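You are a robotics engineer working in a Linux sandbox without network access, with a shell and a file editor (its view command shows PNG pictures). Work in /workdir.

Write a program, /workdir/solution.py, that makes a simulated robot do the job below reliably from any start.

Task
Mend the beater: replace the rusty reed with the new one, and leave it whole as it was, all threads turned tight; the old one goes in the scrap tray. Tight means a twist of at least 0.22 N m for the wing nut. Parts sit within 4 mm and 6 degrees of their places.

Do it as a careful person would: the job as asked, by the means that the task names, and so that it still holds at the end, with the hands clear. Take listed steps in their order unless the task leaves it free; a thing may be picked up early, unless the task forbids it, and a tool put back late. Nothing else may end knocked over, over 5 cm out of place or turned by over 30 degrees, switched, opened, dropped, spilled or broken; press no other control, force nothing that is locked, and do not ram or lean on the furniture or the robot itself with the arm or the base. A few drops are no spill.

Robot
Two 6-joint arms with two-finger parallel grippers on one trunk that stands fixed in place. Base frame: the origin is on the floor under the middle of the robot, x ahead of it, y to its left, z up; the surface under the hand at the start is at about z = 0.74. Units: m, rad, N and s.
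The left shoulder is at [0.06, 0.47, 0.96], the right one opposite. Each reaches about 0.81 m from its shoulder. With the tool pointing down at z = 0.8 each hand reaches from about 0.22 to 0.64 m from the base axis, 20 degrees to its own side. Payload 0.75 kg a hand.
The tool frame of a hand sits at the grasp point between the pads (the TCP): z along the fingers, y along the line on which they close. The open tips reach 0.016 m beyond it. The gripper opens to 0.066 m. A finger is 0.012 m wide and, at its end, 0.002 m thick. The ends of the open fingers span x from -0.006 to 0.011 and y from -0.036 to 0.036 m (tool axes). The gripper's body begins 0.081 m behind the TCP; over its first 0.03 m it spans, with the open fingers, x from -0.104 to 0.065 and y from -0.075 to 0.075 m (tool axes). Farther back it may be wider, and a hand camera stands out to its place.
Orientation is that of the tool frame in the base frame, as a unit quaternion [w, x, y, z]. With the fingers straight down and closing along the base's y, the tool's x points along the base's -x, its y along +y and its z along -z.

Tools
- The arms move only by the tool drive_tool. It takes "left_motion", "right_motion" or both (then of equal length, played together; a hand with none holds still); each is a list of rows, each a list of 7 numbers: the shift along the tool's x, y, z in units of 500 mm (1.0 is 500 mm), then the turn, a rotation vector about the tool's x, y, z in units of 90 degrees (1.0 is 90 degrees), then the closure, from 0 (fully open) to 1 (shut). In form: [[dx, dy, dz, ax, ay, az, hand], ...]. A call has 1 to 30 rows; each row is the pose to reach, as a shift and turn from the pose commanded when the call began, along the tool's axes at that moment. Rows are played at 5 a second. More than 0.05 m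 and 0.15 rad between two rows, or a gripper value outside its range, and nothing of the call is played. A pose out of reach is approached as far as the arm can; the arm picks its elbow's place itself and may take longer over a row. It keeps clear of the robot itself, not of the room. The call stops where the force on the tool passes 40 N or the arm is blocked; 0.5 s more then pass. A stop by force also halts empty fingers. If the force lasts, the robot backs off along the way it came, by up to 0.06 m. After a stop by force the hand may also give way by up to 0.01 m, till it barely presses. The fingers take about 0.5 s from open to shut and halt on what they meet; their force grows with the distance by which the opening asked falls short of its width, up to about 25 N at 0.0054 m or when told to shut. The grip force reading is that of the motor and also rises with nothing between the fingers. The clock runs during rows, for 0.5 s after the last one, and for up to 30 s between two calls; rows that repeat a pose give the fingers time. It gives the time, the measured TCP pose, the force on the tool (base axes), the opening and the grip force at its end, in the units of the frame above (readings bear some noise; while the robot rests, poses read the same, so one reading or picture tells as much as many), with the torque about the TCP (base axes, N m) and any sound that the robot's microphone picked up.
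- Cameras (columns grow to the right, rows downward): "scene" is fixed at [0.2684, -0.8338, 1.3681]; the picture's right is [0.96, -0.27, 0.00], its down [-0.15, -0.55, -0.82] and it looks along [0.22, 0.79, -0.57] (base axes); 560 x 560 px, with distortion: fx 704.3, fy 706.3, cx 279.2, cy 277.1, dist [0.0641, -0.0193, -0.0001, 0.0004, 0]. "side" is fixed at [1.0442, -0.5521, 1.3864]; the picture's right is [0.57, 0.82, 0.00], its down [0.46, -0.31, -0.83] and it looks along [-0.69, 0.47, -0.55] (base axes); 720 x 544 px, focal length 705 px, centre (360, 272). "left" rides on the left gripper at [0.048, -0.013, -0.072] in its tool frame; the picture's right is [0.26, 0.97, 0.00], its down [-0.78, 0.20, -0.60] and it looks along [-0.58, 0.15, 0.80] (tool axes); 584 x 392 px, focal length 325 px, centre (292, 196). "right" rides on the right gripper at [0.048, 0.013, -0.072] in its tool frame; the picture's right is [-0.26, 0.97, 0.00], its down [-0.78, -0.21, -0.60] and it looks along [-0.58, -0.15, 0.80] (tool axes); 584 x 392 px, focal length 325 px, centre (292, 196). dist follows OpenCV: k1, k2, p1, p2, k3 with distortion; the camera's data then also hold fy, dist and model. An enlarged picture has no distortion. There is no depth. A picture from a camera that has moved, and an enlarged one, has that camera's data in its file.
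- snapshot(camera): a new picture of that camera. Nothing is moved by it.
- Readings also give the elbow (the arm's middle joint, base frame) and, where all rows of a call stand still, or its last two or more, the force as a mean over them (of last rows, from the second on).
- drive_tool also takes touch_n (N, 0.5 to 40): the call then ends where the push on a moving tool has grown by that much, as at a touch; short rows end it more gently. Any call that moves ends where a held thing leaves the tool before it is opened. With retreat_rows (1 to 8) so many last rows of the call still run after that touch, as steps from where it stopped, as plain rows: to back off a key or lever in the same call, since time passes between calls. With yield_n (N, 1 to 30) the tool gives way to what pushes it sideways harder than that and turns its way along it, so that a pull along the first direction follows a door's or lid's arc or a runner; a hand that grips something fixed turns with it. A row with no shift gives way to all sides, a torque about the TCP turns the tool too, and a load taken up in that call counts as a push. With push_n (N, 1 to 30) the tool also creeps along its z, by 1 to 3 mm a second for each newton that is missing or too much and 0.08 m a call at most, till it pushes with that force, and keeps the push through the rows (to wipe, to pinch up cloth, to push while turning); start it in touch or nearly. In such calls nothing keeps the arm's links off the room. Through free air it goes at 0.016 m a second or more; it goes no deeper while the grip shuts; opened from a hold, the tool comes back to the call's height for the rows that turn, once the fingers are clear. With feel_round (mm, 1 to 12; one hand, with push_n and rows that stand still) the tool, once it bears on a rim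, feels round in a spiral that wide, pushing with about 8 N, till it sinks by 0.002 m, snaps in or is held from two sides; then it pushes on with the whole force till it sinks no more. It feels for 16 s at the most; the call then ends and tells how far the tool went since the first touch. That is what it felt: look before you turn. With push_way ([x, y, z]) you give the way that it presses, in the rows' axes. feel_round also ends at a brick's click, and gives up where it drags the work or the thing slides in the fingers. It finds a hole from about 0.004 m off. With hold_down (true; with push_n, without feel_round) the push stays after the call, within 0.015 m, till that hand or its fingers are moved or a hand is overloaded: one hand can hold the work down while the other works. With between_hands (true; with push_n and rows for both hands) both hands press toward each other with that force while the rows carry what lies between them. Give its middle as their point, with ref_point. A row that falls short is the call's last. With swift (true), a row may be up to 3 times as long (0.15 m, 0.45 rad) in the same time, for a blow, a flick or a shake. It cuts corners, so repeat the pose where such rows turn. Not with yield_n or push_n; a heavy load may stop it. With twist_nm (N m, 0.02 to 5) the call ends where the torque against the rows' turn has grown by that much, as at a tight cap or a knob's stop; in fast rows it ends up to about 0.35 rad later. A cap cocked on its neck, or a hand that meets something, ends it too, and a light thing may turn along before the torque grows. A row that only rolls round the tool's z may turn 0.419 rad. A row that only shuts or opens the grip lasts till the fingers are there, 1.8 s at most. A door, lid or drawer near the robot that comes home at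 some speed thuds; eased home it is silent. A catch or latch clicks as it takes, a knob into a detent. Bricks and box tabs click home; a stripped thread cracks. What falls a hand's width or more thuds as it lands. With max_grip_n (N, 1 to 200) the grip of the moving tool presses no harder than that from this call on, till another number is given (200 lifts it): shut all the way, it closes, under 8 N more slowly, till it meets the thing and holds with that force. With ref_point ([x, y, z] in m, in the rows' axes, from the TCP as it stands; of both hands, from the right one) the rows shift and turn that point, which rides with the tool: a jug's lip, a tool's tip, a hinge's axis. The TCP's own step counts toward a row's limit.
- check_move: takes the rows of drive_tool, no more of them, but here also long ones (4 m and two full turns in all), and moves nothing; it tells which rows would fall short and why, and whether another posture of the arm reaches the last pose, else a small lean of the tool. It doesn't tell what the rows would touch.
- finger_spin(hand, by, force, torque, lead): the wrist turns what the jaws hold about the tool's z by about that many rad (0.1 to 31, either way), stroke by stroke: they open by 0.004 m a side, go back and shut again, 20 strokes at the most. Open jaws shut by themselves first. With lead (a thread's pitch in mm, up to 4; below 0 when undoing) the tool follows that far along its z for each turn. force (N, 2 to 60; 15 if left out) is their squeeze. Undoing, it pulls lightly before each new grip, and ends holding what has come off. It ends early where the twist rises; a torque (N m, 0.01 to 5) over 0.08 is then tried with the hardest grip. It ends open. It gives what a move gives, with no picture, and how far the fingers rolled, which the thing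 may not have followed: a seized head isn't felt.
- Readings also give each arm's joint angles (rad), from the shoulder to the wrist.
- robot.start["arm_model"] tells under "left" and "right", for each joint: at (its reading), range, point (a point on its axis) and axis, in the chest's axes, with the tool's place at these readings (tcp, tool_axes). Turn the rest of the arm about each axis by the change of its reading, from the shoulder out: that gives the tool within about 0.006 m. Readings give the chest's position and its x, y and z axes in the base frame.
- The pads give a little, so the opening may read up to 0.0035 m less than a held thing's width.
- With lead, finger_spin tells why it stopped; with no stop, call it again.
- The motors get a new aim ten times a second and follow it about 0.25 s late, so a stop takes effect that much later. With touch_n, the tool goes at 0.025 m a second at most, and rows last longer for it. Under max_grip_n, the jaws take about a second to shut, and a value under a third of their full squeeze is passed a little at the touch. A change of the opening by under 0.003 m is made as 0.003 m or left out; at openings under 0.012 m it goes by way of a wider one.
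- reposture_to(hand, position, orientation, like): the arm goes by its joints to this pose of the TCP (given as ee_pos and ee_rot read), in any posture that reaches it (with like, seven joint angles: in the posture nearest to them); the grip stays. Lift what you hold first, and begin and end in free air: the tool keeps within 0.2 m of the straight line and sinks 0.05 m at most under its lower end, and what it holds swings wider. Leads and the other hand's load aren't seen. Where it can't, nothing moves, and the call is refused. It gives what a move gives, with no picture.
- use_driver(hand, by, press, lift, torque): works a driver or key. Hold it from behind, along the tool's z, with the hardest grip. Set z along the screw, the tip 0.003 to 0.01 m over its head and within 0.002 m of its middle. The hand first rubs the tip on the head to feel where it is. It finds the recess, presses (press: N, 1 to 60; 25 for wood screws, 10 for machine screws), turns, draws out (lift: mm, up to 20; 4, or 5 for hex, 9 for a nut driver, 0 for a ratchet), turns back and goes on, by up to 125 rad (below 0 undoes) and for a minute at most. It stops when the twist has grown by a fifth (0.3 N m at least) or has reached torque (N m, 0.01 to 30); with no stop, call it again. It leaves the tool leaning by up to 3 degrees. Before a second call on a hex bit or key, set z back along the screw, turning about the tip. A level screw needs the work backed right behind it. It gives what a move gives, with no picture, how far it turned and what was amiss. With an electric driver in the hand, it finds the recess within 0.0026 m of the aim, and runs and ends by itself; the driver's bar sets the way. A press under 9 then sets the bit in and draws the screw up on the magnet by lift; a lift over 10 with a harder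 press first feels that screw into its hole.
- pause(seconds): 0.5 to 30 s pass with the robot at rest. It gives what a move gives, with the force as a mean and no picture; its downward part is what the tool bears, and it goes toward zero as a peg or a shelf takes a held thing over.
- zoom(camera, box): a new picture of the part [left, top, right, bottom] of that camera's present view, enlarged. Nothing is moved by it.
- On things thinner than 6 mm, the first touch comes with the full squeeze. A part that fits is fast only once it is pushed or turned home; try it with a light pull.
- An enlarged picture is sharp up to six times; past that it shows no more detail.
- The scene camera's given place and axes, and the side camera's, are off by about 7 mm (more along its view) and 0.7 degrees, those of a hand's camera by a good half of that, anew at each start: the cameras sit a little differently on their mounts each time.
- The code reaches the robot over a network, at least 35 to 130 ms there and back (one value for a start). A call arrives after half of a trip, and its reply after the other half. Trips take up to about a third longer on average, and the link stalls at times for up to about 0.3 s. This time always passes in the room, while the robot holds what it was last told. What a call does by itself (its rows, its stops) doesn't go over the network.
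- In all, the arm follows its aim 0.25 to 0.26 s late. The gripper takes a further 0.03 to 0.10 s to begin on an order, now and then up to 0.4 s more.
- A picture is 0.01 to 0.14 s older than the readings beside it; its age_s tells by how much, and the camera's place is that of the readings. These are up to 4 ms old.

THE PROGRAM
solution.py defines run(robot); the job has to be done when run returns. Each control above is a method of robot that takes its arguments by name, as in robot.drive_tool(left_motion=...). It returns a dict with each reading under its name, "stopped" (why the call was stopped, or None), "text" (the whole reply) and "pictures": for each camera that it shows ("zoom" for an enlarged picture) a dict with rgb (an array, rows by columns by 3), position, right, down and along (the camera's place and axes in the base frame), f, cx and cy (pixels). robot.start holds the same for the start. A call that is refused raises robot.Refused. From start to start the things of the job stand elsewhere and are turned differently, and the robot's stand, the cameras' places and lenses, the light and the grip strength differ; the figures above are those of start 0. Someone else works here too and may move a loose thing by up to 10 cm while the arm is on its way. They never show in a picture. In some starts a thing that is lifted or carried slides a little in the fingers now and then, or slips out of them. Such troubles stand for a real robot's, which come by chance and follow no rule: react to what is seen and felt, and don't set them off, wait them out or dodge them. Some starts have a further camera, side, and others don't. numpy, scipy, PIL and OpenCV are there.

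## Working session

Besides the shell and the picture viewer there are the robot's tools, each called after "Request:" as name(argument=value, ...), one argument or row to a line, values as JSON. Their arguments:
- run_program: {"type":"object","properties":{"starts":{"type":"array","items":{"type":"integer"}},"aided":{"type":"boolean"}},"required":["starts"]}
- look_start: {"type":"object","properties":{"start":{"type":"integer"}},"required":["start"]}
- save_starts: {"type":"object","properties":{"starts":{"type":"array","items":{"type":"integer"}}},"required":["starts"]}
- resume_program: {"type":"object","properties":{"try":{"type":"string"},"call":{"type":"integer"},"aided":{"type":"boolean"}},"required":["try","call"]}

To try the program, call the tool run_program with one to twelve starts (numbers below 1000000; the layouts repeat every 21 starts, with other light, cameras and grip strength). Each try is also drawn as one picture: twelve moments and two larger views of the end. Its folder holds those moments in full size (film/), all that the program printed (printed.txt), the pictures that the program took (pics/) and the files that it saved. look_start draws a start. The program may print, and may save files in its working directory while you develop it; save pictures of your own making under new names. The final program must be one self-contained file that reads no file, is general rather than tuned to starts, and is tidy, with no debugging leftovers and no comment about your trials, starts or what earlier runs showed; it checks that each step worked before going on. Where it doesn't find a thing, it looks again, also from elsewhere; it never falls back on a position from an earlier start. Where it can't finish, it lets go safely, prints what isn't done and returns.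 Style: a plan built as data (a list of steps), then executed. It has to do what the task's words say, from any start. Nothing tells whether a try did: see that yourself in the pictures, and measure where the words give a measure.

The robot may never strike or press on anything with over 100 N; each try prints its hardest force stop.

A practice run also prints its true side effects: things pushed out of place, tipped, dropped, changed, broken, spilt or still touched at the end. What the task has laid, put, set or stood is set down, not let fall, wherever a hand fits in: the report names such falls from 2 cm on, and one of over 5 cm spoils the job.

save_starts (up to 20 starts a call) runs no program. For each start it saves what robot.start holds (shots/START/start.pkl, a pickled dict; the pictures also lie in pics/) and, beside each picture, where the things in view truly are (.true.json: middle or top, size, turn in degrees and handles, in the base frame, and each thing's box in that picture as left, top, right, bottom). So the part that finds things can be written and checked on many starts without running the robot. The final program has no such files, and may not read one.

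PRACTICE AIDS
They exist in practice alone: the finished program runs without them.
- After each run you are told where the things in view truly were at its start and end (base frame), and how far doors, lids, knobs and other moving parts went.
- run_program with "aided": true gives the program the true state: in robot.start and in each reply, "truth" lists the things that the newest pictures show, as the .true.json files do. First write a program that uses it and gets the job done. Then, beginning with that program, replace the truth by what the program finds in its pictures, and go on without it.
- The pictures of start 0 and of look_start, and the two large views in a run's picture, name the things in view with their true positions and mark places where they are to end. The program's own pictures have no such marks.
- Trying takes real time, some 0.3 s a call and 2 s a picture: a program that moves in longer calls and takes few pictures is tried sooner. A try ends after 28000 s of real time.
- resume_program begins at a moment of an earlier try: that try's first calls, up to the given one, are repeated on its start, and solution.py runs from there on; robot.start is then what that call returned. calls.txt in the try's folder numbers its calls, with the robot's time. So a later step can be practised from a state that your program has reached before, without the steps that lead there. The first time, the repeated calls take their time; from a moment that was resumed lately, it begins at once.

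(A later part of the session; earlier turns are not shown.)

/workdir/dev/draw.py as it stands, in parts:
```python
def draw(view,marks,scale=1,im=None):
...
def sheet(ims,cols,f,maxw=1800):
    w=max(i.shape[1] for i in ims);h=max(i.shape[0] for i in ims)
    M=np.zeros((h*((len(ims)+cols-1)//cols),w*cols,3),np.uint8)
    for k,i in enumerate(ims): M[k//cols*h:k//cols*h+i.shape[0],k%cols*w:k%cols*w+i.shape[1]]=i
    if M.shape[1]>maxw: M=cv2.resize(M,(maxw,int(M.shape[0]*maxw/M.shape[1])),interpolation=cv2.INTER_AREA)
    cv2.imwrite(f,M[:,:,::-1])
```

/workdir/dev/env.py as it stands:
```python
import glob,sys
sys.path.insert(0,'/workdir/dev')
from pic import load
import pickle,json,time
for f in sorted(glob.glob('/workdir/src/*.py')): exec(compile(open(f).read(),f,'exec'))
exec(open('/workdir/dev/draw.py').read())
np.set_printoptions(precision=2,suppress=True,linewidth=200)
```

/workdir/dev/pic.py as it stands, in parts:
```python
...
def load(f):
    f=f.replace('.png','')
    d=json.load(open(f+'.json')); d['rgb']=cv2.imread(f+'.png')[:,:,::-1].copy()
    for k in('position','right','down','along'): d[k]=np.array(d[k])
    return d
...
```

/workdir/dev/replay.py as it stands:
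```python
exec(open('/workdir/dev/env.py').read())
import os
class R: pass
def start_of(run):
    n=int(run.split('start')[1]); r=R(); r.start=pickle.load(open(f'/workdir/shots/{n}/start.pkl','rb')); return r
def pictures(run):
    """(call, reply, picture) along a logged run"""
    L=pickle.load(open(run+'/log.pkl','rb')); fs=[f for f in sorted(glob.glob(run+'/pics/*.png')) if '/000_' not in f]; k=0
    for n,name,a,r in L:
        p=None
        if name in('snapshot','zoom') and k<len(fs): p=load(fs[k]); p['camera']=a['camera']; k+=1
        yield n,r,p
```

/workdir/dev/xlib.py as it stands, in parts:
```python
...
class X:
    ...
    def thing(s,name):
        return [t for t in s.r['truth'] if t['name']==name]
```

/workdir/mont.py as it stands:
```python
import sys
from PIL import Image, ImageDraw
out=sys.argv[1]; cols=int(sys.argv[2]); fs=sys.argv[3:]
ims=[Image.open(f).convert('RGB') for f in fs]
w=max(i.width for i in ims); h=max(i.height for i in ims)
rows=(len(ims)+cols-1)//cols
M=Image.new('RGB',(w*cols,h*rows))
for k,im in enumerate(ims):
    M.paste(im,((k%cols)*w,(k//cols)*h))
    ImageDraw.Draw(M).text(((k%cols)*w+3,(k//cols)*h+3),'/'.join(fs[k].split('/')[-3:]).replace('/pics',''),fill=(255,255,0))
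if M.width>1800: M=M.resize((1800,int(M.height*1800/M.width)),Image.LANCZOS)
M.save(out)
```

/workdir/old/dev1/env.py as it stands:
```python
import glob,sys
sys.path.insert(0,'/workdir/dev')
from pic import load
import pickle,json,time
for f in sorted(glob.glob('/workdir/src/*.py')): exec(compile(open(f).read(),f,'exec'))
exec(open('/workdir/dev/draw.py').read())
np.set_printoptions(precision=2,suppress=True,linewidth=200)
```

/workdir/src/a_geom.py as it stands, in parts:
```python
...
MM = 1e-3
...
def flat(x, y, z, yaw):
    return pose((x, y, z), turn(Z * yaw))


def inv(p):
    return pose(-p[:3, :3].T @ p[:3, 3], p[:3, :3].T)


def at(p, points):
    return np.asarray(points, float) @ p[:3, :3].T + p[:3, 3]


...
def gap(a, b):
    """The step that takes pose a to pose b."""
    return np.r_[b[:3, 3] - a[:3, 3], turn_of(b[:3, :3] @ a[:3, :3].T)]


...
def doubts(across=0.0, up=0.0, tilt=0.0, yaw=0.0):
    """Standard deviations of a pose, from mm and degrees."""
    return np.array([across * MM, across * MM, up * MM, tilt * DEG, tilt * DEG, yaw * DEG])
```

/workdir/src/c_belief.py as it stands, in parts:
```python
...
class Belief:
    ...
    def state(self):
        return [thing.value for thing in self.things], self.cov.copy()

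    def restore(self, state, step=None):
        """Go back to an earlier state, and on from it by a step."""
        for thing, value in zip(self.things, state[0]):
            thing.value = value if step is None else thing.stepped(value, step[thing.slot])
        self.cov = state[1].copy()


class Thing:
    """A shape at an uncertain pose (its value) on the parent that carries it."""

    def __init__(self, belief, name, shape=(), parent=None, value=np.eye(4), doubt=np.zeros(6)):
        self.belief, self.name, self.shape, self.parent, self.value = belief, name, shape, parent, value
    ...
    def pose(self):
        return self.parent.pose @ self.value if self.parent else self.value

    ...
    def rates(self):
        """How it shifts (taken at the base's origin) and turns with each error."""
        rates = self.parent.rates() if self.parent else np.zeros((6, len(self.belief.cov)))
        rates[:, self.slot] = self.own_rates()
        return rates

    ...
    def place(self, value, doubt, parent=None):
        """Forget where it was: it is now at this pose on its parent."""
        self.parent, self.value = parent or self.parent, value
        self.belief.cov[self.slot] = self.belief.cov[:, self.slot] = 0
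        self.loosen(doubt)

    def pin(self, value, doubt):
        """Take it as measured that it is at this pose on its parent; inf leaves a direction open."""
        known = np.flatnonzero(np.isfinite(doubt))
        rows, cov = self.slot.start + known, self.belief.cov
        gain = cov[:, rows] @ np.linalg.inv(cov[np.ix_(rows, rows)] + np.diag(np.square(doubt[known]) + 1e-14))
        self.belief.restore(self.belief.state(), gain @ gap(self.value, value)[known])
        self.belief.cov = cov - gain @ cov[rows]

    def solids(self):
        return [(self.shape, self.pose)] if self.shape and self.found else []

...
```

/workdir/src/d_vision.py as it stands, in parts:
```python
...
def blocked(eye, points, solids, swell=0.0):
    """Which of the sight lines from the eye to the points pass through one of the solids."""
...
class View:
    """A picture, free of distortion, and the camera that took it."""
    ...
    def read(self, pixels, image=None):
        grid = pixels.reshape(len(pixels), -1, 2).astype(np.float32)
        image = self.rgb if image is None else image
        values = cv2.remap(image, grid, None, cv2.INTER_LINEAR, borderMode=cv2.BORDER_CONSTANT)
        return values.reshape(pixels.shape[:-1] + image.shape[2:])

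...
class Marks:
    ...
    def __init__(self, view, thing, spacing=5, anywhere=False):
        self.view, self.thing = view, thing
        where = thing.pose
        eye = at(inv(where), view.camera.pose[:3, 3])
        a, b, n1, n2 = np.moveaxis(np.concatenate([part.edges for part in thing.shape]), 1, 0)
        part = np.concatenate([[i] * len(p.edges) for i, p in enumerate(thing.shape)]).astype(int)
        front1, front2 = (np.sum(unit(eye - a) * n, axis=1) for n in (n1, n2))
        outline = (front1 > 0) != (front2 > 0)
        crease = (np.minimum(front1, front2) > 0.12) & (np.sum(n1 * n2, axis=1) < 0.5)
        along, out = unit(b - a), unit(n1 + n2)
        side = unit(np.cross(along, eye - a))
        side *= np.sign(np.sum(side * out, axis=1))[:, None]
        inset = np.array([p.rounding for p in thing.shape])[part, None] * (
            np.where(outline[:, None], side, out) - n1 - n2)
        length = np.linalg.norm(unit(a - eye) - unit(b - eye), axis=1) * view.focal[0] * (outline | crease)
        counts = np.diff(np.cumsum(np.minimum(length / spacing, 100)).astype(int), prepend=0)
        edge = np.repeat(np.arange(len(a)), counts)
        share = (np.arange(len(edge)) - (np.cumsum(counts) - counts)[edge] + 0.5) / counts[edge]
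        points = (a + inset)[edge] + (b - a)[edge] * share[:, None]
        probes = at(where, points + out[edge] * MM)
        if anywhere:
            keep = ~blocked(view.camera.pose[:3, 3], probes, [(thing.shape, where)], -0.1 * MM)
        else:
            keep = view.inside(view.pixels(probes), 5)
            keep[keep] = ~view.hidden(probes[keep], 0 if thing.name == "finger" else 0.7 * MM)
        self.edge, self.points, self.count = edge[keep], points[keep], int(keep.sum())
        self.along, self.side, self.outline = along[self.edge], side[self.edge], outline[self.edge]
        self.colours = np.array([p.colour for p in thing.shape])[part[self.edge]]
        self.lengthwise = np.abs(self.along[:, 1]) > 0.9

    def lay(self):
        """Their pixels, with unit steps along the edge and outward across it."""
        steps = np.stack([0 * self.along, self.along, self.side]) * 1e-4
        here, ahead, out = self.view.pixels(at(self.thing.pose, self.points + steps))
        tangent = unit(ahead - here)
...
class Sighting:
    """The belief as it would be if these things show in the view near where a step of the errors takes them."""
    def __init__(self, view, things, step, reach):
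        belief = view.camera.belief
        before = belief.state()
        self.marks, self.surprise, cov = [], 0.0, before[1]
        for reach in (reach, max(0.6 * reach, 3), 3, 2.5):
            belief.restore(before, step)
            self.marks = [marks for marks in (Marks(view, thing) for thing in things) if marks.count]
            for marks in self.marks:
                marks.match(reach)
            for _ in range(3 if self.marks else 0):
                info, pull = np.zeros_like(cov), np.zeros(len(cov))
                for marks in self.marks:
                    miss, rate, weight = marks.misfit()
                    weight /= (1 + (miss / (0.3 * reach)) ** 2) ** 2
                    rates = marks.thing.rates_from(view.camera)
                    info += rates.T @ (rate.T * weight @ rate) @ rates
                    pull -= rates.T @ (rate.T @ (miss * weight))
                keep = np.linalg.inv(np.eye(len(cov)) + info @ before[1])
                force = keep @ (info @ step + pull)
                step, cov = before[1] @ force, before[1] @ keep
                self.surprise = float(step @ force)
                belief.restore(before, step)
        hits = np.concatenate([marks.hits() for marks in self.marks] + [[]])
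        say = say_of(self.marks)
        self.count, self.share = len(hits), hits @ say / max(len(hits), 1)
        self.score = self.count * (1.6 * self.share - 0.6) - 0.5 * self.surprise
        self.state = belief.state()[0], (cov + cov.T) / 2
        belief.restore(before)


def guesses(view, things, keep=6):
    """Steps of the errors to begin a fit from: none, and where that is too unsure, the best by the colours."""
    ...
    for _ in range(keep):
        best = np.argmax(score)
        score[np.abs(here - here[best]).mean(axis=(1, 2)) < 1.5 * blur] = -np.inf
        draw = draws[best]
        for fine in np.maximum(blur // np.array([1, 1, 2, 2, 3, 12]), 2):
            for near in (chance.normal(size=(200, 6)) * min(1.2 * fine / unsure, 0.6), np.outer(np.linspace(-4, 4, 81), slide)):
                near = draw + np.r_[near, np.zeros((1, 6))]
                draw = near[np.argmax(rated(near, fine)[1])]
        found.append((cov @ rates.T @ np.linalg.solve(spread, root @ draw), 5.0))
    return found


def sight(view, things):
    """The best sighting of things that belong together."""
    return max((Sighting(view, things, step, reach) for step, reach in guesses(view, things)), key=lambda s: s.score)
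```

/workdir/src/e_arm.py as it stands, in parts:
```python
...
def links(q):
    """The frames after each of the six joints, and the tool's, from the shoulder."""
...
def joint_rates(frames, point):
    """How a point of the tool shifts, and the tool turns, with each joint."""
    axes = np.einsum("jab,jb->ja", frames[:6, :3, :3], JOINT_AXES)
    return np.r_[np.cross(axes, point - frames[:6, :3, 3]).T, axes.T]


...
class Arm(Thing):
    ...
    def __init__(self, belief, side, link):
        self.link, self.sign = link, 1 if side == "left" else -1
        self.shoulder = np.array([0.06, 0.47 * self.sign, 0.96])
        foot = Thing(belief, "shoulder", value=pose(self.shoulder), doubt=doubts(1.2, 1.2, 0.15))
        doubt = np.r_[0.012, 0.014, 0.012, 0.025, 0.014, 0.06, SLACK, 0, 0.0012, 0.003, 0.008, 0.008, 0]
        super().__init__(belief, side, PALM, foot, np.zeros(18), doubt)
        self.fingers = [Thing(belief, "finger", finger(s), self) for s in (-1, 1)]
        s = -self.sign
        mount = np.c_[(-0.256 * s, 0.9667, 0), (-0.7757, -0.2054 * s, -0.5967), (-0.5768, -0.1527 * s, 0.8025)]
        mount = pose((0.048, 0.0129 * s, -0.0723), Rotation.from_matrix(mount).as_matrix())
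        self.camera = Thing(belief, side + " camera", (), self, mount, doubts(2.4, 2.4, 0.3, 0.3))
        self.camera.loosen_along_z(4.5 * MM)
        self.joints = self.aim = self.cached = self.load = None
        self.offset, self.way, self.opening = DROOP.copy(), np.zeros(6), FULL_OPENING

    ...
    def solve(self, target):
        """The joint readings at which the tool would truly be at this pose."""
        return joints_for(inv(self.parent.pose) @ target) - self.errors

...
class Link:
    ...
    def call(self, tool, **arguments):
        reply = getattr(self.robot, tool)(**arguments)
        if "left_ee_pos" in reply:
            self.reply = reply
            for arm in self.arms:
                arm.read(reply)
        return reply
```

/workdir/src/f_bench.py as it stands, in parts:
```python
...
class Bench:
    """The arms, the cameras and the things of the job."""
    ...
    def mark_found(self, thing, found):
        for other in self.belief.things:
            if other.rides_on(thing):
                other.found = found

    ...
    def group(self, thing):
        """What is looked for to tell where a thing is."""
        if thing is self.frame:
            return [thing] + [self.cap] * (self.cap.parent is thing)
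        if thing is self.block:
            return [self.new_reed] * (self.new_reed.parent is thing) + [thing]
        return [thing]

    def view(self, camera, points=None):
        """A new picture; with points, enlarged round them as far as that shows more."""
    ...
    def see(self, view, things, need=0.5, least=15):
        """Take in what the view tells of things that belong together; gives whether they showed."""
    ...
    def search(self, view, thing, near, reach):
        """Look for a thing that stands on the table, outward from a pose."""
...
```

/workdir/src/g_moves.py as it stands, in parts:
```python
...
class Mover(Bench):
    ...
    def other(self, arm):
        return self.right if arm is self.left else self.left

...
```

```bash
cd /workdir && cat > /tmp/t9.py <<'E'
exec(open('/workdir/dev/replay.py').read())
ims=[]
for s,calls in ((10,(6,8)),):
    run=f'runs/008_start{s}'; b=Bench(start_of(run)); b.search(b.lenses[b.scene],b.frame,flat(.46,0,.74,0),.4)
    for n,r,p in pictures(run):
        if 'left_ee_pos' in r:
            for a in b.arms: a.read(r)
        if p is not None and n in calls:
            a=b.left if p['camera']=='left' else b.right; v=View(p,a.camera); b.see(v,a.fingers)
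            st=b.belief.state(); th=b.group(b.frame)
            for step,reach in guesses(v,th,5):
                g=Sighting(v,th,step,reach); b.belief.restore(g.state); im=draw(v,g.marks); b.belief.restore(st)
                cv2.putText(im,f'{g.count} {g.share:.2f} {g.surprise:.0f} {g.score:.0f}',(5,380),0,0.8,(255,255,0),2); ims.append(im)
sheet(ims,3,'/tmp/m.png')
E
python /tmp/t9.py
```

```text
(no output)
```

View /tmp/m.png

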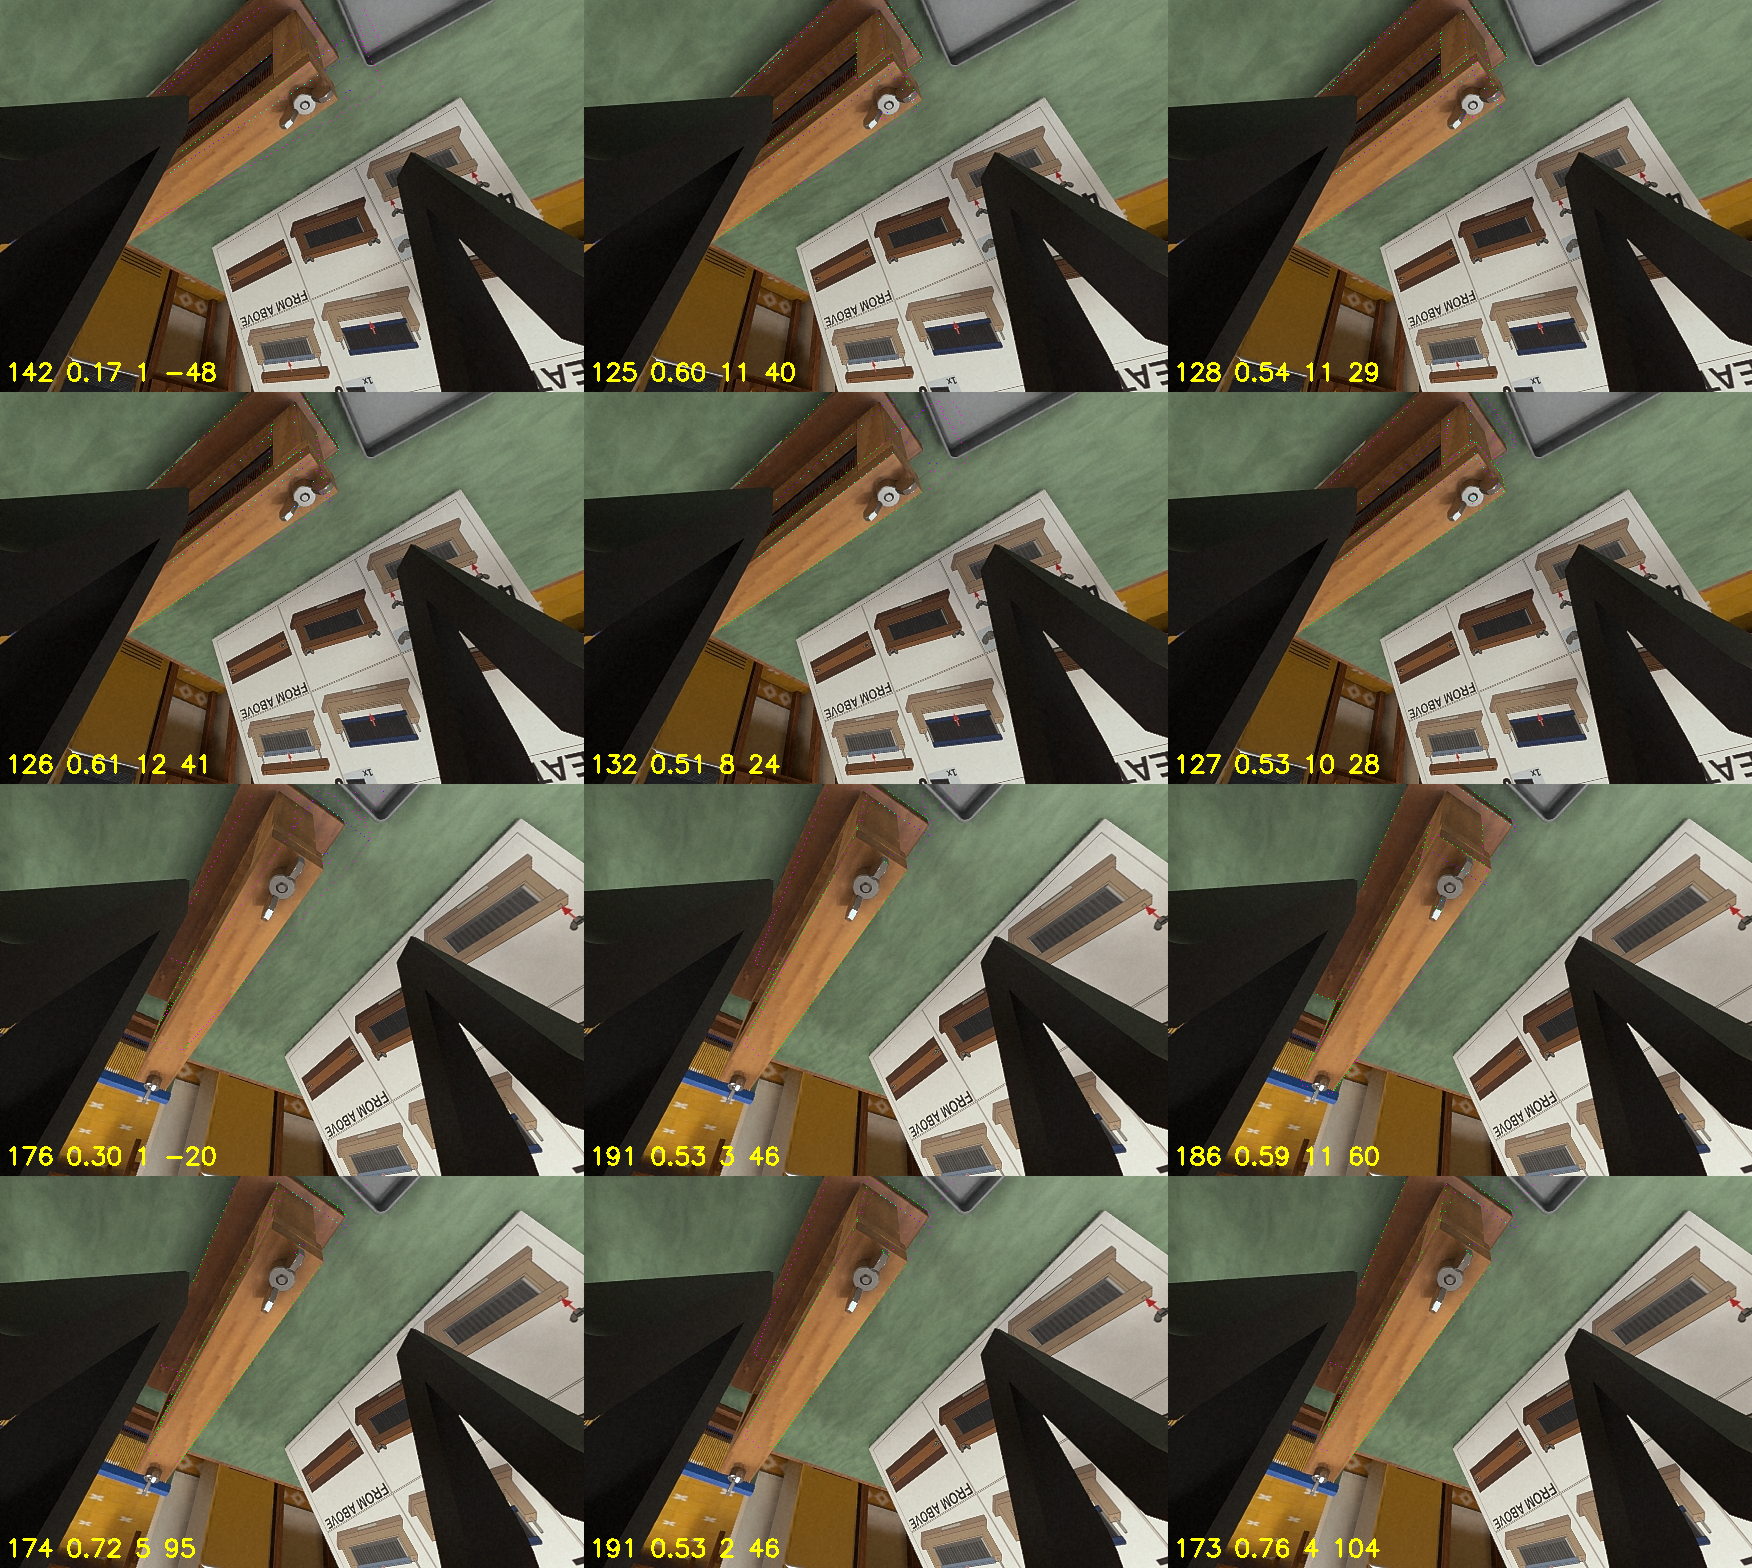

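```bash
cd /workdir && python - <<'E'
p='src/d_vision.py'; s=open(p).read()
s=s.replace('''        self.lengthwise = np.abs(self.along[:, 1]) > 0.9
''','''        self.lengthwise = np.abs(self.along[:, 1]) > 0.9
        eye, beside = view.camera.pose[:3, 3], at(where, self.points + 2.5 * MM * self.side)
        behind = [solid for other in view.camera.belief.things for solid in other.solids()
                  if other.shape[0].colour == thing.shape[0].colour]
        self.stark = self.outline & ~blocked(eye, eye + 3 * (beside - eye), behind)
''')
s=s.replace('''                    weight /= (1 + (miss / (0.3 * reach)) ** 2) ** 2
''','''                    weight *= np.where(marks.stark | (reach < 5), 1, 0.05) / (1 + (miss / (0.3 * reach)) ** 2) ** 2
''')
s=s.replace('''for reach in (reach, max(0.6 * reach, 3), 3, 2.5):''','''for reach in [r for r in (12, 8, 5) if r < reach + 2] + [4, 3, 2.5]:''')
s=s.replace('''np.linalg.solve(spread, root @ draw), 5.0))''','''np.linalg.solve(spread, root @ draw), 12))''')
open(p,'w').write(s)
E
cat > /tmp/t10.py <<'E'
exec(open('/workdir/dev/replay.py').read())
os.environ['OMP_NUM_THREADS']='1'
tot=[]; t0=time.process_time()
for s in (1,6,10,19):
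    run=f'runs/008_start{s}'; b=Bench(start_of(run)); f=f'/tmp/s{s}.pkl'
    if not os.path.exists(f): b.search(b.lenses[b.scene],b.frame,flat(.46,0,.74,0),.4); pickle.dump(b.belief.state(),open(f,'wb'))
    st=pickle.load(open(f,'rb')); b.mark_found(b.frame,True); k=0; out=[]
    for n,r,p in pictures(run):
        if 'left_ee_pos' in r:
            for a in b.arms: a.read(r)
        if p is not None and k<8 and p['camera']!='scene':
            k+=1; b.belief.restore(st); [a.read(r) for a in b.arms if 'left_ee_pos' in r]
            a=b.left if p['camera']=='left' else b.right; v=View(p,a.camera); b.see(v,a.fingers)
            g=sight(v,b.group(b.frame)); out.append(f'{g.share:.2f}/{g.surprise:.0f}'); tot.append(g.share)
    print(s,*out,flush=True)
print(np.mean(tot),np.mean(np.array(tot)>.85),time.process_time()-t0)
E
OMP_NUM_THREADS=1 OPENBLAS_NUM_THREADS=1 python /tmp/t10.py
```

```text
1 0.91/3 0.94/2 1.00/2 0.98/2 0.88/14 0.94/9 0.80/8 0.96/17
6 0.96/3 0.97/2 0.93/3 0.95/3 0.90/3 0.91/2 0.98/2 0.92/2
10 0.96/30 0.78/6 0.90/29 0.95/17 0.92/18 0.81/18 0.89/24 0.88/19
19 0.92/16 0.87/6 1.00/18 0.75/5 0.91/10 0.89/11 0.76/22 0.91/11
0.90745494513978 0.84375 56.495357223999996
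```

```bash
cd /workdir && cat > /tmp/t8.py <<'E'
exec(open('/workdir/dev/replay.py').read())
T=pickle.load(open('dev/layouts.pkl','rb')); ims=[]
for s in [int(a) for a in sys.argv[1:]]:
    run=f'runs/008_start{s}'; b=Bench(start_of(run)); t0=time.time(); st0=b.belief.state()
    tr=np.array([t for t in T[s] if t['name']=='loom beater'][0]['centre'])
    print(s,b.search(b.lenses[b.scene],b.frame,flat(.46,0,.74,0),.4),(b.frame.pose[:3,3]-tr)[:2]*1e3,round(time.time()-t0,1)); k=0; out=[]
    for n,r,p in pictures(run):
        if 'left_ee_pos' in r:
            for a in b.arms: a.read(r)
        if p is not None and k<8 and p['camera']!='scene':
            a=b.left if p['camera']=='left' else b.right; v=View(p,a.camera); k+=1; t0=time.time()
            b.see(v,a.fingers); g=sight(v,b.group(b.frame)); ok=g.share>.82
            if ok: b.belief.restore(g.state)
            out.append(f'{g.share:.2f}/{g.surprise:.0f}')
    print('  ',*out,(b.frame.pose[:3,3]-tr)[:2]*1e3,b.table.value[2,3])
    sd=np.sqrt(np.diag(st0[1]))+1e-12
    for t,v0 in zip(b.belief.things,st0[0]):
        if t in b.arms: print('   ',t.name,(t.value/sd[t.slot]).round(1))
        elif 'camera' in t.name or t.name=='shoulder': print('   ',t.name,(gap(v0,t.value)/sd[t.slot]).round(1))
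E
export OMP_NUM_THREADS=1 OPENBLAS_NUM_THREADS=1; (python /tmp/t8.py 1 6 > /tmp/o1 &  python /tmp/t8.py 10 19 > /tmp/o2; wait); cat /tmp/o1 /tmp/o2
```

```text
1 True [-6.23 -9.21] 21.6
   0.91/3 0.95/4 0.97/1 0.98/1 0.86/15 0.87/2 0.98/6 0.95/17 [ 0.06 -1.05] 0.739575031509694
    shoulder [    -0.1      0.3      0.1     -0.3      0.5 -16333.6]
    left [ 0.6 -0.1 -0.6 -1.1  0.1 -0.5 -0.   0.   0.   0.  -0.   0.   0.   0.9 -0.   0.2  0.1  0. ]
    left camera [-0.7  1.3 -0.3 -0.4  0.9 -0.6]
    shoulder [     -0.1      -0.5      -0.       -0.2       0.1 -123442.4]
    right [-2.4 -0.7  0.5  3.   0.4  0.7 -0.  -0.   0.  -0.   0.  -0.   0.   0.5  0.   0.6  0.1  0. ]
    right camera [ 1.1  2.2 -0.1 -0.8 -0.2 -0. ]
    scene camera [ 0.7  0.3  0.3 -0.7  1.2  0.1]
6 True [ 0.74 -2.63] 1.0
   0.96/3 0.96/2 0.94/1 0.92/1 0.90/3 0.91/3 0.93/1 0.91/3 [1.38 0.96] 0.7395316791462748
    shoulder [    -0.1      0.1     -0.1     -0.1      0.1 -24165.7]
    left [ 0.7 -0.2  0.1 -0.7 -0.1 -1.2 -0.  -0.   0.  -0.   0.  -0.   0.   0.2  0.   0.   0.   0. ]
    left camera [-0.7 -0.7  0.1  0.4  0.5 -1.6]
    shoulder [      0.1      -0.2       0.1       0.4       0.6 -117798.8]
    right [-1.  -0.3 -0.3  1.1  0.1 -0.4  0.   0.   0.  -0.  -0.  -0.   0.   0.7  0.1  0.1  0.   0. ]
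    right camera [ 0.5  0.1 -0.1 -0.6  0.4  0.6]
    scene camera [ 1.   0.8  1.3  0.5 -1.  -0.4]
10 True [8.36 7.71] 1.1
   0.96/30 0.94/2 0.99/4 0.91/6 0.92/16 0.94/1 0.89/6 0.90/1 [-4.19 11.08] 0.73773196314716
    shoulder [     -0.1      -0.1       0.9       0.1       0.  -100630.7]
    left [-0.6  0.1  1.2  3.2  4.2  0.6 -0.  -0.   0.  -0.   0.   0.   0.  -0.1  0.1  0.5  0.3  0. ]
    left camera [-0.8 -0.1  0.4  1.4 -0.1  0.1]
    shoulder [     0.3      0.       0.2      0.4      0.3 -37652.6]
    right [-1.5 -0.1 -0.2  3.9  0.7  0.3  0.   0.   0.  -0.   0.   0.   0.   0.  -0.  -0.  -0.1  0. ]
    right camera [ 0.3  0.6 -0.4  1.3  1.5 -0.1]
    scene camera [-0.4  0.3  0.3  1.6 -0.7 -0.3]
19 True [  7.95 -14.82] 1.1
   0.92/16 0.89/5 1.00/2 0.95/4 0.92/10 0.87/6 0.91/1 0.92/1 [ 9.35 -4.46] 0.7403030582450398
    shoulder [     0.6     -0.2      0.4     -0.4      0.9 159189.6]
    left [ 1.2 -0.5 -0.5 -2.6 -2.6 -0.1 -0.  -0.  -0.  -0.  -0.   0.   0.  -0.5 -0.1  0.4  0.   0. ]
    left camera [-2.2  1.3  2.1 -0.2  2.3  1.1]
    shoulder [    -0.6     -0.1     -0.7     -0.4     -0.1 109353.6]
    right [ 0.7 -0.1 -0.2 -1.6 -2.9  0.1  0.   0.   0.  -0.  -0.  -0.   0.   0.4 -0.   0.2 -0.   0. ]
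    right camera [-0.3  0.9 -0.  -0.6  0.3  0.5]
    scene camera [ 0.7  0.9  1.  -0.7 -1.4  0. ]
```

```bash
cd /workdir && sed -i 's/doubt = np.r_\[0.012, 0.014, 0.012, 0.025, 0.014, 0.06,/doubt = np.r_[0.017, 0.014, 0.014, 0.06, 0.04, 0.055,/' src/e_arm.py && sed -i 's/(gap(v0,t.value)\/sd\[t.slot\]).round(1)/np.clip(gap(v0,t.value)\/sd[t.slot],-9,9).round(1)/; s/(t.value\/sd\[t.slot\]).round(1)/(t.value*1e3)[np.r_[:6,13:17]].round(1)/' /tmp/t8.py && rm /tmp/s{1,6,10,19}.pkl; export OMP_NUM_THREADS=1 OPENBLAS_NUM_THREADS=1; (python /tmp/t8.py 1 6 10 19 | grep -v shoulder > /tmp/o1 &  python /tmp/t10.py > /tmp/o2; wait); cat /tmp/o1 /tmp/o2
```

```text
1 True [-6.23 -9.21] 20.9
   0.92/2 0.94/4 0.97/1 0.98/1 0.86/8 0.96/2 0.91/1 0.95/2 [ 1.47 -0.18] 0.7395759490667857
    left [  9.2  -0.9  -8.  -28.1   2.4 -27.2   1.1  -0.1   1.9   1.1]
    left camera [-0.7  1.3 -0.3 -0.4  0.9 -0.6]
    right [-32.2  -6.3   2.5  78.3   3.2  36.5   0.6  -0.    2.   -0.2]
    right camera [ 1.1  2.2 -0.1 -0.8 -0.  -0. ]
    scene camera [ 1.   0.3  0.3 -0.7  1.1  0.3]
6 True [ 0.74 -2.63] 1.0
   0.96/2 0.96/2 0.94/1 0.92/1 0.91/2 0.91/4 0.93/1 0.91/3 [1.98 0.72] 0.7393431997822831
    left [  9.8  -1.3   0.4 -17.3  -2.9 -71.4   0.2   0.1   0.2   0.1]
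    left camera [-0.7 -0.7  0.1  0.3  0.5 -1.6]
    right [-13.4  -3.2  -4.2  28.1   2.2 -25.6   0.7   0.2   0.7   0.1]
    right camera [ 0.5  0.1 -0.1 -0.6  0.5  0.7]
    scene camera [ 1.   0.8  1.3  0.5 -1.  -0.3]
10 True [8.36 7.71] 1.0
   0.91/8 0.93/3 1.00/2 0.91/6 0.92/4 0.94/1 0.89/3 0.90/1 [-4.59 10.88] 0.7383059105481455
    left [-9.2  3.2  8.  80.7 66.2 31.5  0.   0.4  4.5  1. ]
    left camera [-0.8 -0.1  0.4  1.5 -0.1  0.1]
    right [-18.5  -2.4  -3.7  99.8  11.7  17.1   0.1  -0.    0.1  -0.5]
    right camera [ 0.3  0.6 -0.4  1.3  1.5 -0.1]
    scene camera [-0.4  0.3  0.3  1.7 -0.6 -0.2]
19 True [  7.95 -14.82] 1.1
   0.94/5 0.90/7 0.99/3 0.95/2 0.93/5 0.85/2 0.89/1 0.92/1 [ 8.98 -5.24] 0.7400504372118024
    left [ 15.   -6.2  -5.6 -67.6 -38.9  -4.7  -0.7  -0.2   2.7   1.5]
    left camera [-2.2  1.3  2.1 -0.   2.3  1.2]
    right [  7.7  -3.9   4.2 -41.  -45.1   5.4   0.5   0.    2.   -0.1]
    right camera [-0.3  0.9 -0.1 -0.5  0.3  0.6]
    scene camera [ 0.7  0.8  1.  -0.7 -1.3  0.1]
1 0.92/2 0.94/1 1.00/1 0.94/2 0.87/7 0.97/4 0.81/5 0.96/8
6 0.96/2 0.77/19 0.94/2 0.95/3 0.89/2 0.91/1 0.99/1 0.92/1
10 0.91/8 0.78/9 1.00/8 0.92/6 0.92/7 0.96/7 0.91/8 0.89/6
19 0.94/5 0.88/5 1.00/4 0.96/4 0.91/3 0.89/3 0.77/8 0.92/3
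0.9158501800283623 0.875 56.270793233999996
```

```bash
cd /workdir && cat > /tmp/t11.py <<'E'
exec(open('/workdir/dev/replay.py').read())
T=pickle.load(open('dev/layouts.pkl','rb')); ims=[]
for s in [int(a) for a in sys.argv[1:]]:
    run=f'runs/008_start{s}'; b=Bench(start_of(run)); t=[t for t in b.link.robot.start.get('truth',T[s]) if t['name']=='loom beater'][0]
    L=pickle.load(open(run+'/log.pkl','rb')); t=[t for e in L for t in e[3].get('truth',[]) if t['name']=='loom beater'][0]
    b.frame.place(flat(*t['centre'][:2],0,np.radians(t['yaw']+90)),doubts(.7,0,0,.5)); b.mark_found(b.frame,True); b.table.pin(b.table.value,doubts(0,.2,0,0)); k=0; out=[]; rs=[]
    print(s,t['centre'],t['yaw'],[x['centre'] for x in T[s] if x['name']=='loom beater'])
    for n,r,p in pictures(run):
        if 'left_ee_pos' in r:
            for a in b.arms: a.read(r)
            last=r
        if p is not None and k<8 and p['camera']!='scene':
            a=b.left if p['camera']=='left' else b.right; v=View(p,a.camera); k+=1; t0=time.time()
            b.see(v,a.fingers); g=sight(v,b.group(b.frame)); ok=g.share>.82
            if ok: b.belief.restore(g.state)
            rs.append((a,last,f'{g.share:.2f}/{g.surprise:.0f}'))
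    for a,r,o in rs:
        a.read(r); rd=pose(a.shoulder)@links(a.joints)[-1]
        print('  ',a.name[0],o,'q',a.joints,'err',gap(rd,a.pose)*[1e3,1e3,1e3,57.3,57.3,57.3])
    for t in b.arms: print('   ',t.name,(t.value*1e3)[np.r_[:6,13:17]].round(1))
E
export OMP_NUM_THREADS=1 OPENBLAS_NUM_THREADS=1; (python /tmp/t11.py 1 6  > /tmp/o1 &  python /tmp/t11.py 10 19 > /tmp/o2; wait); cat /tmp/o1 /tmp/o2
```

```text
1 [0.51, -0.105, 0.813] -90.0 [[0.51, -0.105, 0.813]]
   l 0.91/1 q [-0.84  0.41  1.27 -0.02  1.05  0.04] err [-0.27 -0.18  3.73 -1.74  1.5   2.17]
   l 0.94/3 q [-0.71  0.75  0.8  -0.19  1.29  0.65] err [-0.06 -0.2   3.8  -1.56  1.44  1.96]
   l 1.00/1 q [-0.67  0.86  0.58 -0.28  1.47 -2.21] err [-0.22 -0.02  3.95 -1.38  1.42  1.77]
   l 0.97/1 q [-0.6   0.69  0.99 -0.33  1.21  1.  ] err [ 0.58 -0.39  4.48 -1.54  1.35  2.11]
   r 0.86/5 q [ 0.74  0.22  1.43 -0.13  1.34  0.67] err [-3.5  -1.46  1.31  3.75  2.96 -4.22]
   r 0.96/2 q [ 0.48  0.49  1.15  0.06  1.39 -0.92] err [-1.28 -1.54  4.41  4.12  2.28 -4.14]
   r 0.93/1 q [0.47 0.46 1.25 0.09 1.37 1.95] err [-1.2  -0.98  4.74  4.    2.22 -4.41]
   r 0.96/2 q [ 0.55  0.8   0.64 -0.08  1.71 -2.3 ] err [-1.2  -2.67  2.33  3.84  2.19 -3.29]
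    left [  8.2  -3.4  -5.2 -27.5   2.3 -29.1   1.1  -0.1   2.4   0.9]
    right [-30.7  -8.2   4.   78.    4.   37.1   0.6  -0.    2.   -0.1]
6 [0.41, 0.045, 0.813] -90.0 [[0.41, 0.045, 0.813]]
   l 0.96/2 q [-1.03  0.21  1.45  0.17  1.37 -0.97] err [-0.79  0.09  0.56 -1.51  0.84  4.56]
   l 0.98/2 q [-0.7   0.28  1.48 -0.08  1.25  0.72] err [-0.27 -0.21  1.42 -1.11  1.11  4.71]
   l 0.94/1 q [-0.77  0.52  1.12  0.02  1.54 -2.79] err [-0.35 -0.12  1.07 -0.79  0.42  4.64]
   l 0.92/1 q [-0.72  0.54  1.07  0.02  1.52  2.15] err [-0.28 -0.06  1.12 -0.91  0.51  4.62]
   r 0.90/2 q [ 1.13  0.48  1.04 -0.18  1.52  1.04] err [-0.51 -1.63  2.67  0.74  1.38  0.67]
   r 0.92/5 q [ 0.83  0.52  1.11  0.05  1.36 -0.48] err [-0.22 -1.12  3.88  1.25  0.87  0.52]
   r 0.93/1 q [0.82 0.49 1.18 0.1  1.35 2.39] err [-0.18 -0.95  4.07  1.31  0.83  0.46]
   r 0.92/3 q [ 0.97  0.65  0.91 -0.21  1.48 -2.06] err [-0.24 -1.66  2.38  0.87  1.3   0.59]
    left [  7.1  -3.    1.  -17.5  -1.6 -72.8   0.2   0.1   0.2   0.1]
    right [-11.9  -7.6   1.2  28.3   1.5 -22.8   0.7   0.3   0.9   0.3]
10 [0.46, -0.105, 0.813] -90.0 [[0.46, -0.105, 0.813]]
   l 0.76/12 q [-0.89  0.6   0.84  0.    1.5  -0.02] err [ 4.21  9.65 -3.57  6.32 -1.34 -2.39]
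   l 0.81/8 q [-0.79  0.74  0.67 -0.11  1.56  0.43] err [ 2.05 10.24 -5.6   6.19 -0.86 -2.75]
   l 0.99/25 q [-0.76  0.62  0.96 -0.31  1.27 -2.35] err [ 0.47  8.19 -9.66  6.01 -1.34 -4.22]
   l 0.89/13 q [-1.05  0.7   0.83  0.32  1.3   2.15] err [ 5.79  8.55 -0.58  6.59 -2.25 -1.27]
   r 0.92/8 q [ 0.57  0.06  1.65  0.07  1.24 -0.31] err [-4.45  0.69  5.79  4.73  3.38 -3.26]
   r 0.99/3 q [ 0.51  0.47  1.24  0.07  1.37 -0.84] err [-2.61 -0.86  6.59  4.82  3.13 -3.26]
   r 0.91/4 q [ 0.6   0.7   0.87 -0.07  1.67  2.68] err [-3.44 -2.1   4.14  4.5   3.49 -2.62]
   r 0.91/1 q [ 0.56  0.75  0.79 -0.05  1.67 -2.26] err [-3.06 -2.37  4.47  4.66  3.31 -2.39]
    left [-11.6  22.2 -28.4  80.   75.1  44.2   0.2  -0.5  -0.4   0.5]
    right [-36.   -8.6   0.3  98.4  15.2   9.6   0.7  -0.    0.7  -0.3]
19 [0.46, -0.055, 0.813] -90.0 [[0.46, -0.055, 0.813]]
   l 0.92/6 q [-1.04  0.73  0.6   0.17  1.7  -0.92] err [-7.28 -6.53  5.21 -4.02  1.88  0.59]
   l 0.88/12 q [-0.74  0.72  0.75 -0.07  1.55  0.59] err [-4.81 -7.88  8.08 -4.29  0.99  1.52]
   l 0.75/3 q [-0.82  0.81  0.61 -0.05  1.59 -2.63] err [-5.36 -7.76  8.3  -4.2   1.31  1.31]
   l 0.92/4 q [-1.05  0.8   0.69  0.42  1.49  2.02] err [-6.93 -6.34  2.67 -4.26  2.    0.52]
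   r 0.92/4 q [ 0.9   0.28  1.35 -0.15  1.38  0.83] err [ 0.3   6.82  2.35  0.66 -3.37  1.35]
   r 0.86/6 q [ 0.57  0.4   1.28  0.15  1.36 -0.79] err [ 1.55  4.89 -0.11 -0.61 -3.33  0.66]
   r 0.89/1 q [0.56 0.35 1.38 0.19 1.33 2.03] err [ 1.57  4.24 -0.66 -0.7  -3.32  0.68]
   r 0.92/2 q [ 0.61  0.66  0.87  0.04  1.63 -2.26] err [ 1.89  6.43 -0.11 -0.49 -3.4   0.59]
    left [  5.4 -19.8  13.6 -62.7 -34.6 -24.6  -0.2   0.5   2.3   1.7]
    right [ 22.3  -9.2  12.2 -41.1 -47.5   9.7   0.5  -0.    1.9  -0.6]
```

```bash
cd /workdir && python - <<'E'
p='src/e_arm.py'; s=open(p).read()
s=s.replace('''doubt = np.r_[0.017, 0.014, 0.014, 0.06, 0.04, 0.055,''','''doubt = np.r_[0.03, 0.025, 0.03, 0.06, 0.05, 0.055,''')
s=s.replace('''        self.fingers = [Thing(belief, "finger"''','''        usual, rates = links((0.8 * -self.sign, 0.45, 1.2, 0, 1.45, 0)), np.zeros((3, len(belief.cov)))
        rates[:, self.slot][:, :6] = joint_rates(usual, usual[-1, :3, 3])[:3]
        belief.measure(rates, np.zeros(3), np.full(3, 5 * MM))      # the offsets turn the tool more than they shift it
        self.fingers = [Thing(belief, "finger"''')
open(p,'w').write(s)
p='src/c_belief.py'; s=open(p).read()
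s=s.replace('''        self.cov = state[1].copy()
''','''        self.cov = state[1].copy()

    def measure(self, rates, change, doubt):
        """Take in that what changes with the errors at these rates has to change by so much."""
        gain = self.cov @ rates.T @ np.linalg.inv(rates @ self.cov @ rates.T + np.diag(np.square(doubt) + 1e-14))
        self.restore((self.state()[0], self.cov - gain @ rates @ self.cov), gain @ change)
''')
a=s.index('        known = np.flatnonzero'); b=s.index('    def solids(self)')
s=s[:a]+'''        known = np.isfinite(doubt)
        self.belief.measure(np.eye(len(self.belief.cov))[self.slot][known], gap(self.value, value)[known], doubt[known])

'''+s[b:]
open(p,'w').write(s)
E
rm -f /tmp/s{1,6,10,19}.pkl; export OMP_NUM_THREADS=1 OPENBLAS_NUM_THREADS=1; (python /tmp/t8.py 1 6 10 19 | grep -v 'shoulder\|camera' > /tmp/o1 &  python /tmp/t11.py 10 19 > /tmp/o2; wait); cat /tmp/o1 /tmp/o2
```

```text
1 True [-6.23 -9.21] 22.4
   0.92/3 0.94/4 0.97/1 0.98/1 0.87/5 0.96/2 0.89/1 0.95/1 [ 1.47 -0.49] 0.7393754062924232
    left [  9.1   0.7  -9.3 -28.2   2.5 -26.8   1.   -0.1   1.9   1. ]
    right [-33.1  -6.8   4.6  78.5   2.1  36.2   0.4  -0.1   1.9  -0.1]
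6 True [ 0.74 -2.63] 1.1
   0.96/2 0.96/2 0.94/1 0.92/1 0.89/2 0.93/6 0.95/1 0.93/3 [1.28 0.58] 0.7393517810059262
    left [  8.8  -2.4   2.  -17.5  -3.4 -71.6   0.3   0.    0.2   0.1]
    right [-13.1  -4.2  -2.1  28.9   2.1 -24.4   0.5   0.2   0.8   0.6]
10 True [8.36 7.71] 1.0
   0.90/16 0.92/2 1.00/4 0.91/7 0.93/6 0.97/4 0.89/3 0.90/1 [-4.22  8.97] 0.7379853482617368
    left [-11.8   8.2   0.4  81.3  67.1  29.8   0.    0.7   3.2   2.1]
    right [-22.7  -3.2  -1.4  99.3  10.8  13.9   0.2  -0.    0.4  -0.4]
19 True [  7.95 -14.82] 1.1
   0.94/9 0.89/9 0.99/6 0.96/4 0.93/4 0.87/3 0.89/1 0.92/1 [10.94 -5.55] 0.7402041621019999
    left [ 23.   -5.7  -4.4 -73.1 -43.3   9.5  -0.4  -0.5   2.2  -3. ]
    right [  6.2  -4.    4.9 -41.6 -46.3  10.1   0.3  -0.2   1.2  -0.6]
10 [0.46, -0.105, 0.813] -90.0 [[0.46, -0.105, 0.813]]
   l 0.86/21 q [-0.89  0.6   0.84  0.    1.5  -0.02] err [ 3.87  8.89 -2.77  6.58 -1.33 -2.25]
   l 0.91/5 q [-0.79  0.74  0.67 -0.11  1.56  0.43] err [ 1.64  9.46 -4.84  6.48 -0.81 -2.64]
   l 0.98/5 q [-0.76  0.62  0.96 -0.31  1.27 -2.35] err [-0.02  7.41 -9.21  6.33 -1.23 -4.2 ]
   l 0.92/22 q [-1.05  0.7   0.83  0.32  1.3   2.15] err [ 5.26  7.78  0.24  6.75 -2.28 -1.1 ]
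   r 0.93/6 q [ 0.57  0.06  1.65  0.07  1.24 -0.31] err [-4.67  0.6   5.73  4.76  3.35 -3.25]
   r 0.99/5 q [ 0.51  0.47  1.24  0.07  1.37 -0.84] err [-2.78 -1.02  6.58  4.86  3.11 -3.25]
   r 0.91/4 q [ 0.6   0.7   0.87 -0.07  1.67  2.68] err [-3.54 -2.24  4.13  4.55  3.48 -2.6 ]
   r 0.91/1 q [ 0.56  0.75  0.79 -0.05  1.67 -2.26] err [-3.16 -2.51  4.46  4.7   3.3  -2.37]
    left [-14.8  25.  -31.6  83.3  79.4  39.4   0.    1.    1.5   1.1]
    right [-37.   -8.8   1.7  99.   13.8   8.2   0.7  -0.1   0.9  -0.3]
19 [0.46, -0.055, 0.813] -90.0 [[0.46, -0.055, 0.813]]
   l 0.92/11 q [-1.04  0.73  0.6   0.17  1.7  -0.92] err [-6.86 -5.34  5.3  -4.23  1.79  0.33]
   l 0.88/15 q [-0.74  0.72  0.75 -0.07  1.55  0.59] err [-4.85 -6.24  8.32 -4.55  0.78  1.43]
   l 0.98/3 q [-0.82  0.81  0.61 -0.05  1.59 -2.63] err [-4.99 -6.35  8.81 -4.47  1.11  1.21]
   l 0.92/2 q [-1.05  0.8   0.69  0.42  1.49  2.02] err [-6.69 -4.98  2.85 -4.38  2.    0.15]
   r 0.93/4 q [ 0.9   0.28  1.35 -0.15  1.38  0.83] err [ 0.12  6.63  2.3   0.67 -3.38  1.14]
   r 0.86/3 q [ 0.57  0.4   1.28  0.15  1.36 -0.79] err [ 1.17  4.89 -0.03 -0.66 -3.3   0.42]
   r 0.93/2 q [0.56 0.35 1.38 0.19 1.33 2.03] err [ 1.15  4.21 -0.63 -0.76 -3.28  0.44]
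   r 0.92/6 q [ 0.61  0.66  0.87  0.04  1.63 -2.26] err [ 1.73  6.56  0.26 -0.54 -3.42  0.35]
    left [  9.3 -28.8  30.1 -65.  -46.1 -18.   -0.7  -0.1   5.7   1.8]
    right [ 22.3 -12.4  17.3 -41.6 -49.   13.9   0.4  -0.1   2.3  -0.5]
```

```bash
cd /workdir && python - <<'E'
p='src/e_arm.py'; s=open(p).read()
s=s.replace('''doubt = np.r_[0.03, 0.025, 0.03, 0.06, 0.05, 0.055,''','''doubt = np.r_[0.024, 0.02, 0.02, 0.06, 0.045, 0.055,''')
s=s.replace("np.full(3, 5 * MM))","np.full(3, 10 * MM))")
open(p,'w').write(s)
E
export OMP_NUM_THREADS=1 OPENBLAS_NUM_THREADS=1; (python /tmp/t8.py 10 19 | grep -v 'shoulder\|camera' > /tmp/o1 &  python /tmp/t11.py 10 19 > /tmp/o2; wait); cat /tmp/o1 /tmp/o2; python mont.py /tmp/m.png 3 runs/008_start1/see002[7]*.jpg runs/008_start1/see003*.jpg runs/008_start6/see00{29,31,35,37}*.jpg runs/008_start19/see003[57]*.jpg
```

```text
10 True [8.36 7.71] 1.0
   0.91/14 0.94/10 1.00/3 0.90/17 0.93/5 0.94/1 0.89/3 0.91/1 [-3.37 10.9 ] 0.7373464849187871
    left [-6.7  9.5  1.3 80.6 68.3 40.1 -0.1  0.5  5.3  1.3]
    right [-19.9  -0.4  -3.8  99.8   9.7  20.4  -0.1  -0.   -0.3  -0.6]
19 True [  7.95 -14.82] 1.1
   0.94/6 0.89/7 0.99/3 0.95/3 0.93/4 0.86/2 0.89/1 0.92/1 [ 9.72 -5.46] 0.7400830080580921
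    left [ 18.1  -5.8  -5.9 -69.8 -40.5   1.4  -0.5  -0.3   2.7  -0.2]
    right [  7.3  -4.1   4.7 -41.5 -45.5   7.9   0.4  -0.1   1.7  -0.3]
10 [0.46, -0.105, 0.813] -90.0 [[0.46, -0.105, 0.813]]
   l 0.82/19 q [-0.89  0.6   0.84  0.    1.5  -0.02] err [ 3.88  9.13 -3.06  6.58 -1.25 -2.2 ]
   l 0.88/8 q [-0.79  0.74  0.67 -0.11  1.56  0.43] err [ 1.68  9.62 -5.01  6.47 -0.74 -2.57]
   l 1.00/7 q [-0.76  0.62  0.96 -0.31  1.27 -2.35] err [-0.07  7.69 -9.42  6.31 -1.15 -4.1 ]
   l 0.92/21 q [-1.05  0.7   0.83  0.32  1.3   2.15] err [ 5.42  8.06 -0.04  6.77 -2.22 -1.09]
   r 0.93/6 q [ 0.57  0.06  1.65  0.07  1.24 -0.31] err [-4.63  0.84  5.79  4.74  3.36 -3.21]
   r 0.99/4 q [ 0.51  0.47  1.24  0.07  1.37 -0.84] err [-2.77 -0.71  6.6   4.84  3.12 -3.22]
   r 0.91/4 q [ 0.6   0.7   0.87 -0.07  1.67  2.68] err [-3.58 -1.95  4.14  4.52  3.49 -2.57]
   r 0.91/1 q [ 0.56  0.75  0.79 -0.05  1.67 -2.26] err [-3.2  -2.22  4.47  4.68  3.31 -2.34]
    left [-13.6  22.8 -25.7  82.2  76.9  39.3  -0.1   0.8   1.1   0.1]
    right [-36.2  -8.9   0.8  98.8  14.8   8.5   0.7  -0.    0.8  -0.3]
19 [0.46, -0.055, 0.813] -90.0 [[0.46, -0.055, 0.813]]
   l 0.91/7 q [-1.04  0.73  0.6   0.17  1.7  -0.92] err [-7.6  -6.43  5.66 -3.99  1.71  0.55]
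   l 0.87/11 q [-0.74  0.72  0.75 -0.07  1.55  0.59] err [-5.35 -7.74  8.53 -4.22  0.82  1.53]
   l 0.98/4 q [-0.82  0.81  0.61 -0.05  1.59 -2.63] err [-5.73 -7.66  8.9  -4.14  1.12  1.32]
   l 0.91/4 q [-1.05  0.8   0.69  0.42  1.49  2.02] err [-7.43 -6.31  3.35 -4.25  1.87  0.4 ]
   r 0.92/4 q [ 0.9   0.28  1.35 -0.15  1.38  0.83] err [ 0.05  6.85  2.34  0.66 -3.37  1.25]
   r 0.87/4 q [ 0.57  0.4   1.28  0.15  1.36 -0.79] err [ 1.22  5.09 -0.03 -0.65 -3.31  0.55]
   r 0.93/2 q [0.56 0.35 1.38 0.19 1.33 2.03] err [ 1.22  4.41 -0.61 -0.74 -3.29  0.57]
   r 0.92/5 q [ 0.61  0.66  0.87  0.04  1.63 -2.26] err [ 1.67  6.73  0.16 -0.53 -3.41  0.47]
    left [  4.8 -25.5  22.8 -60.6 -39.4 -24.8  -0.6   0.2   5.8   3.6]
    right [ 23.  -11.2  15.  -41.4 -48.2  12.4   0.4  -0.    2.3  -0.4]
```

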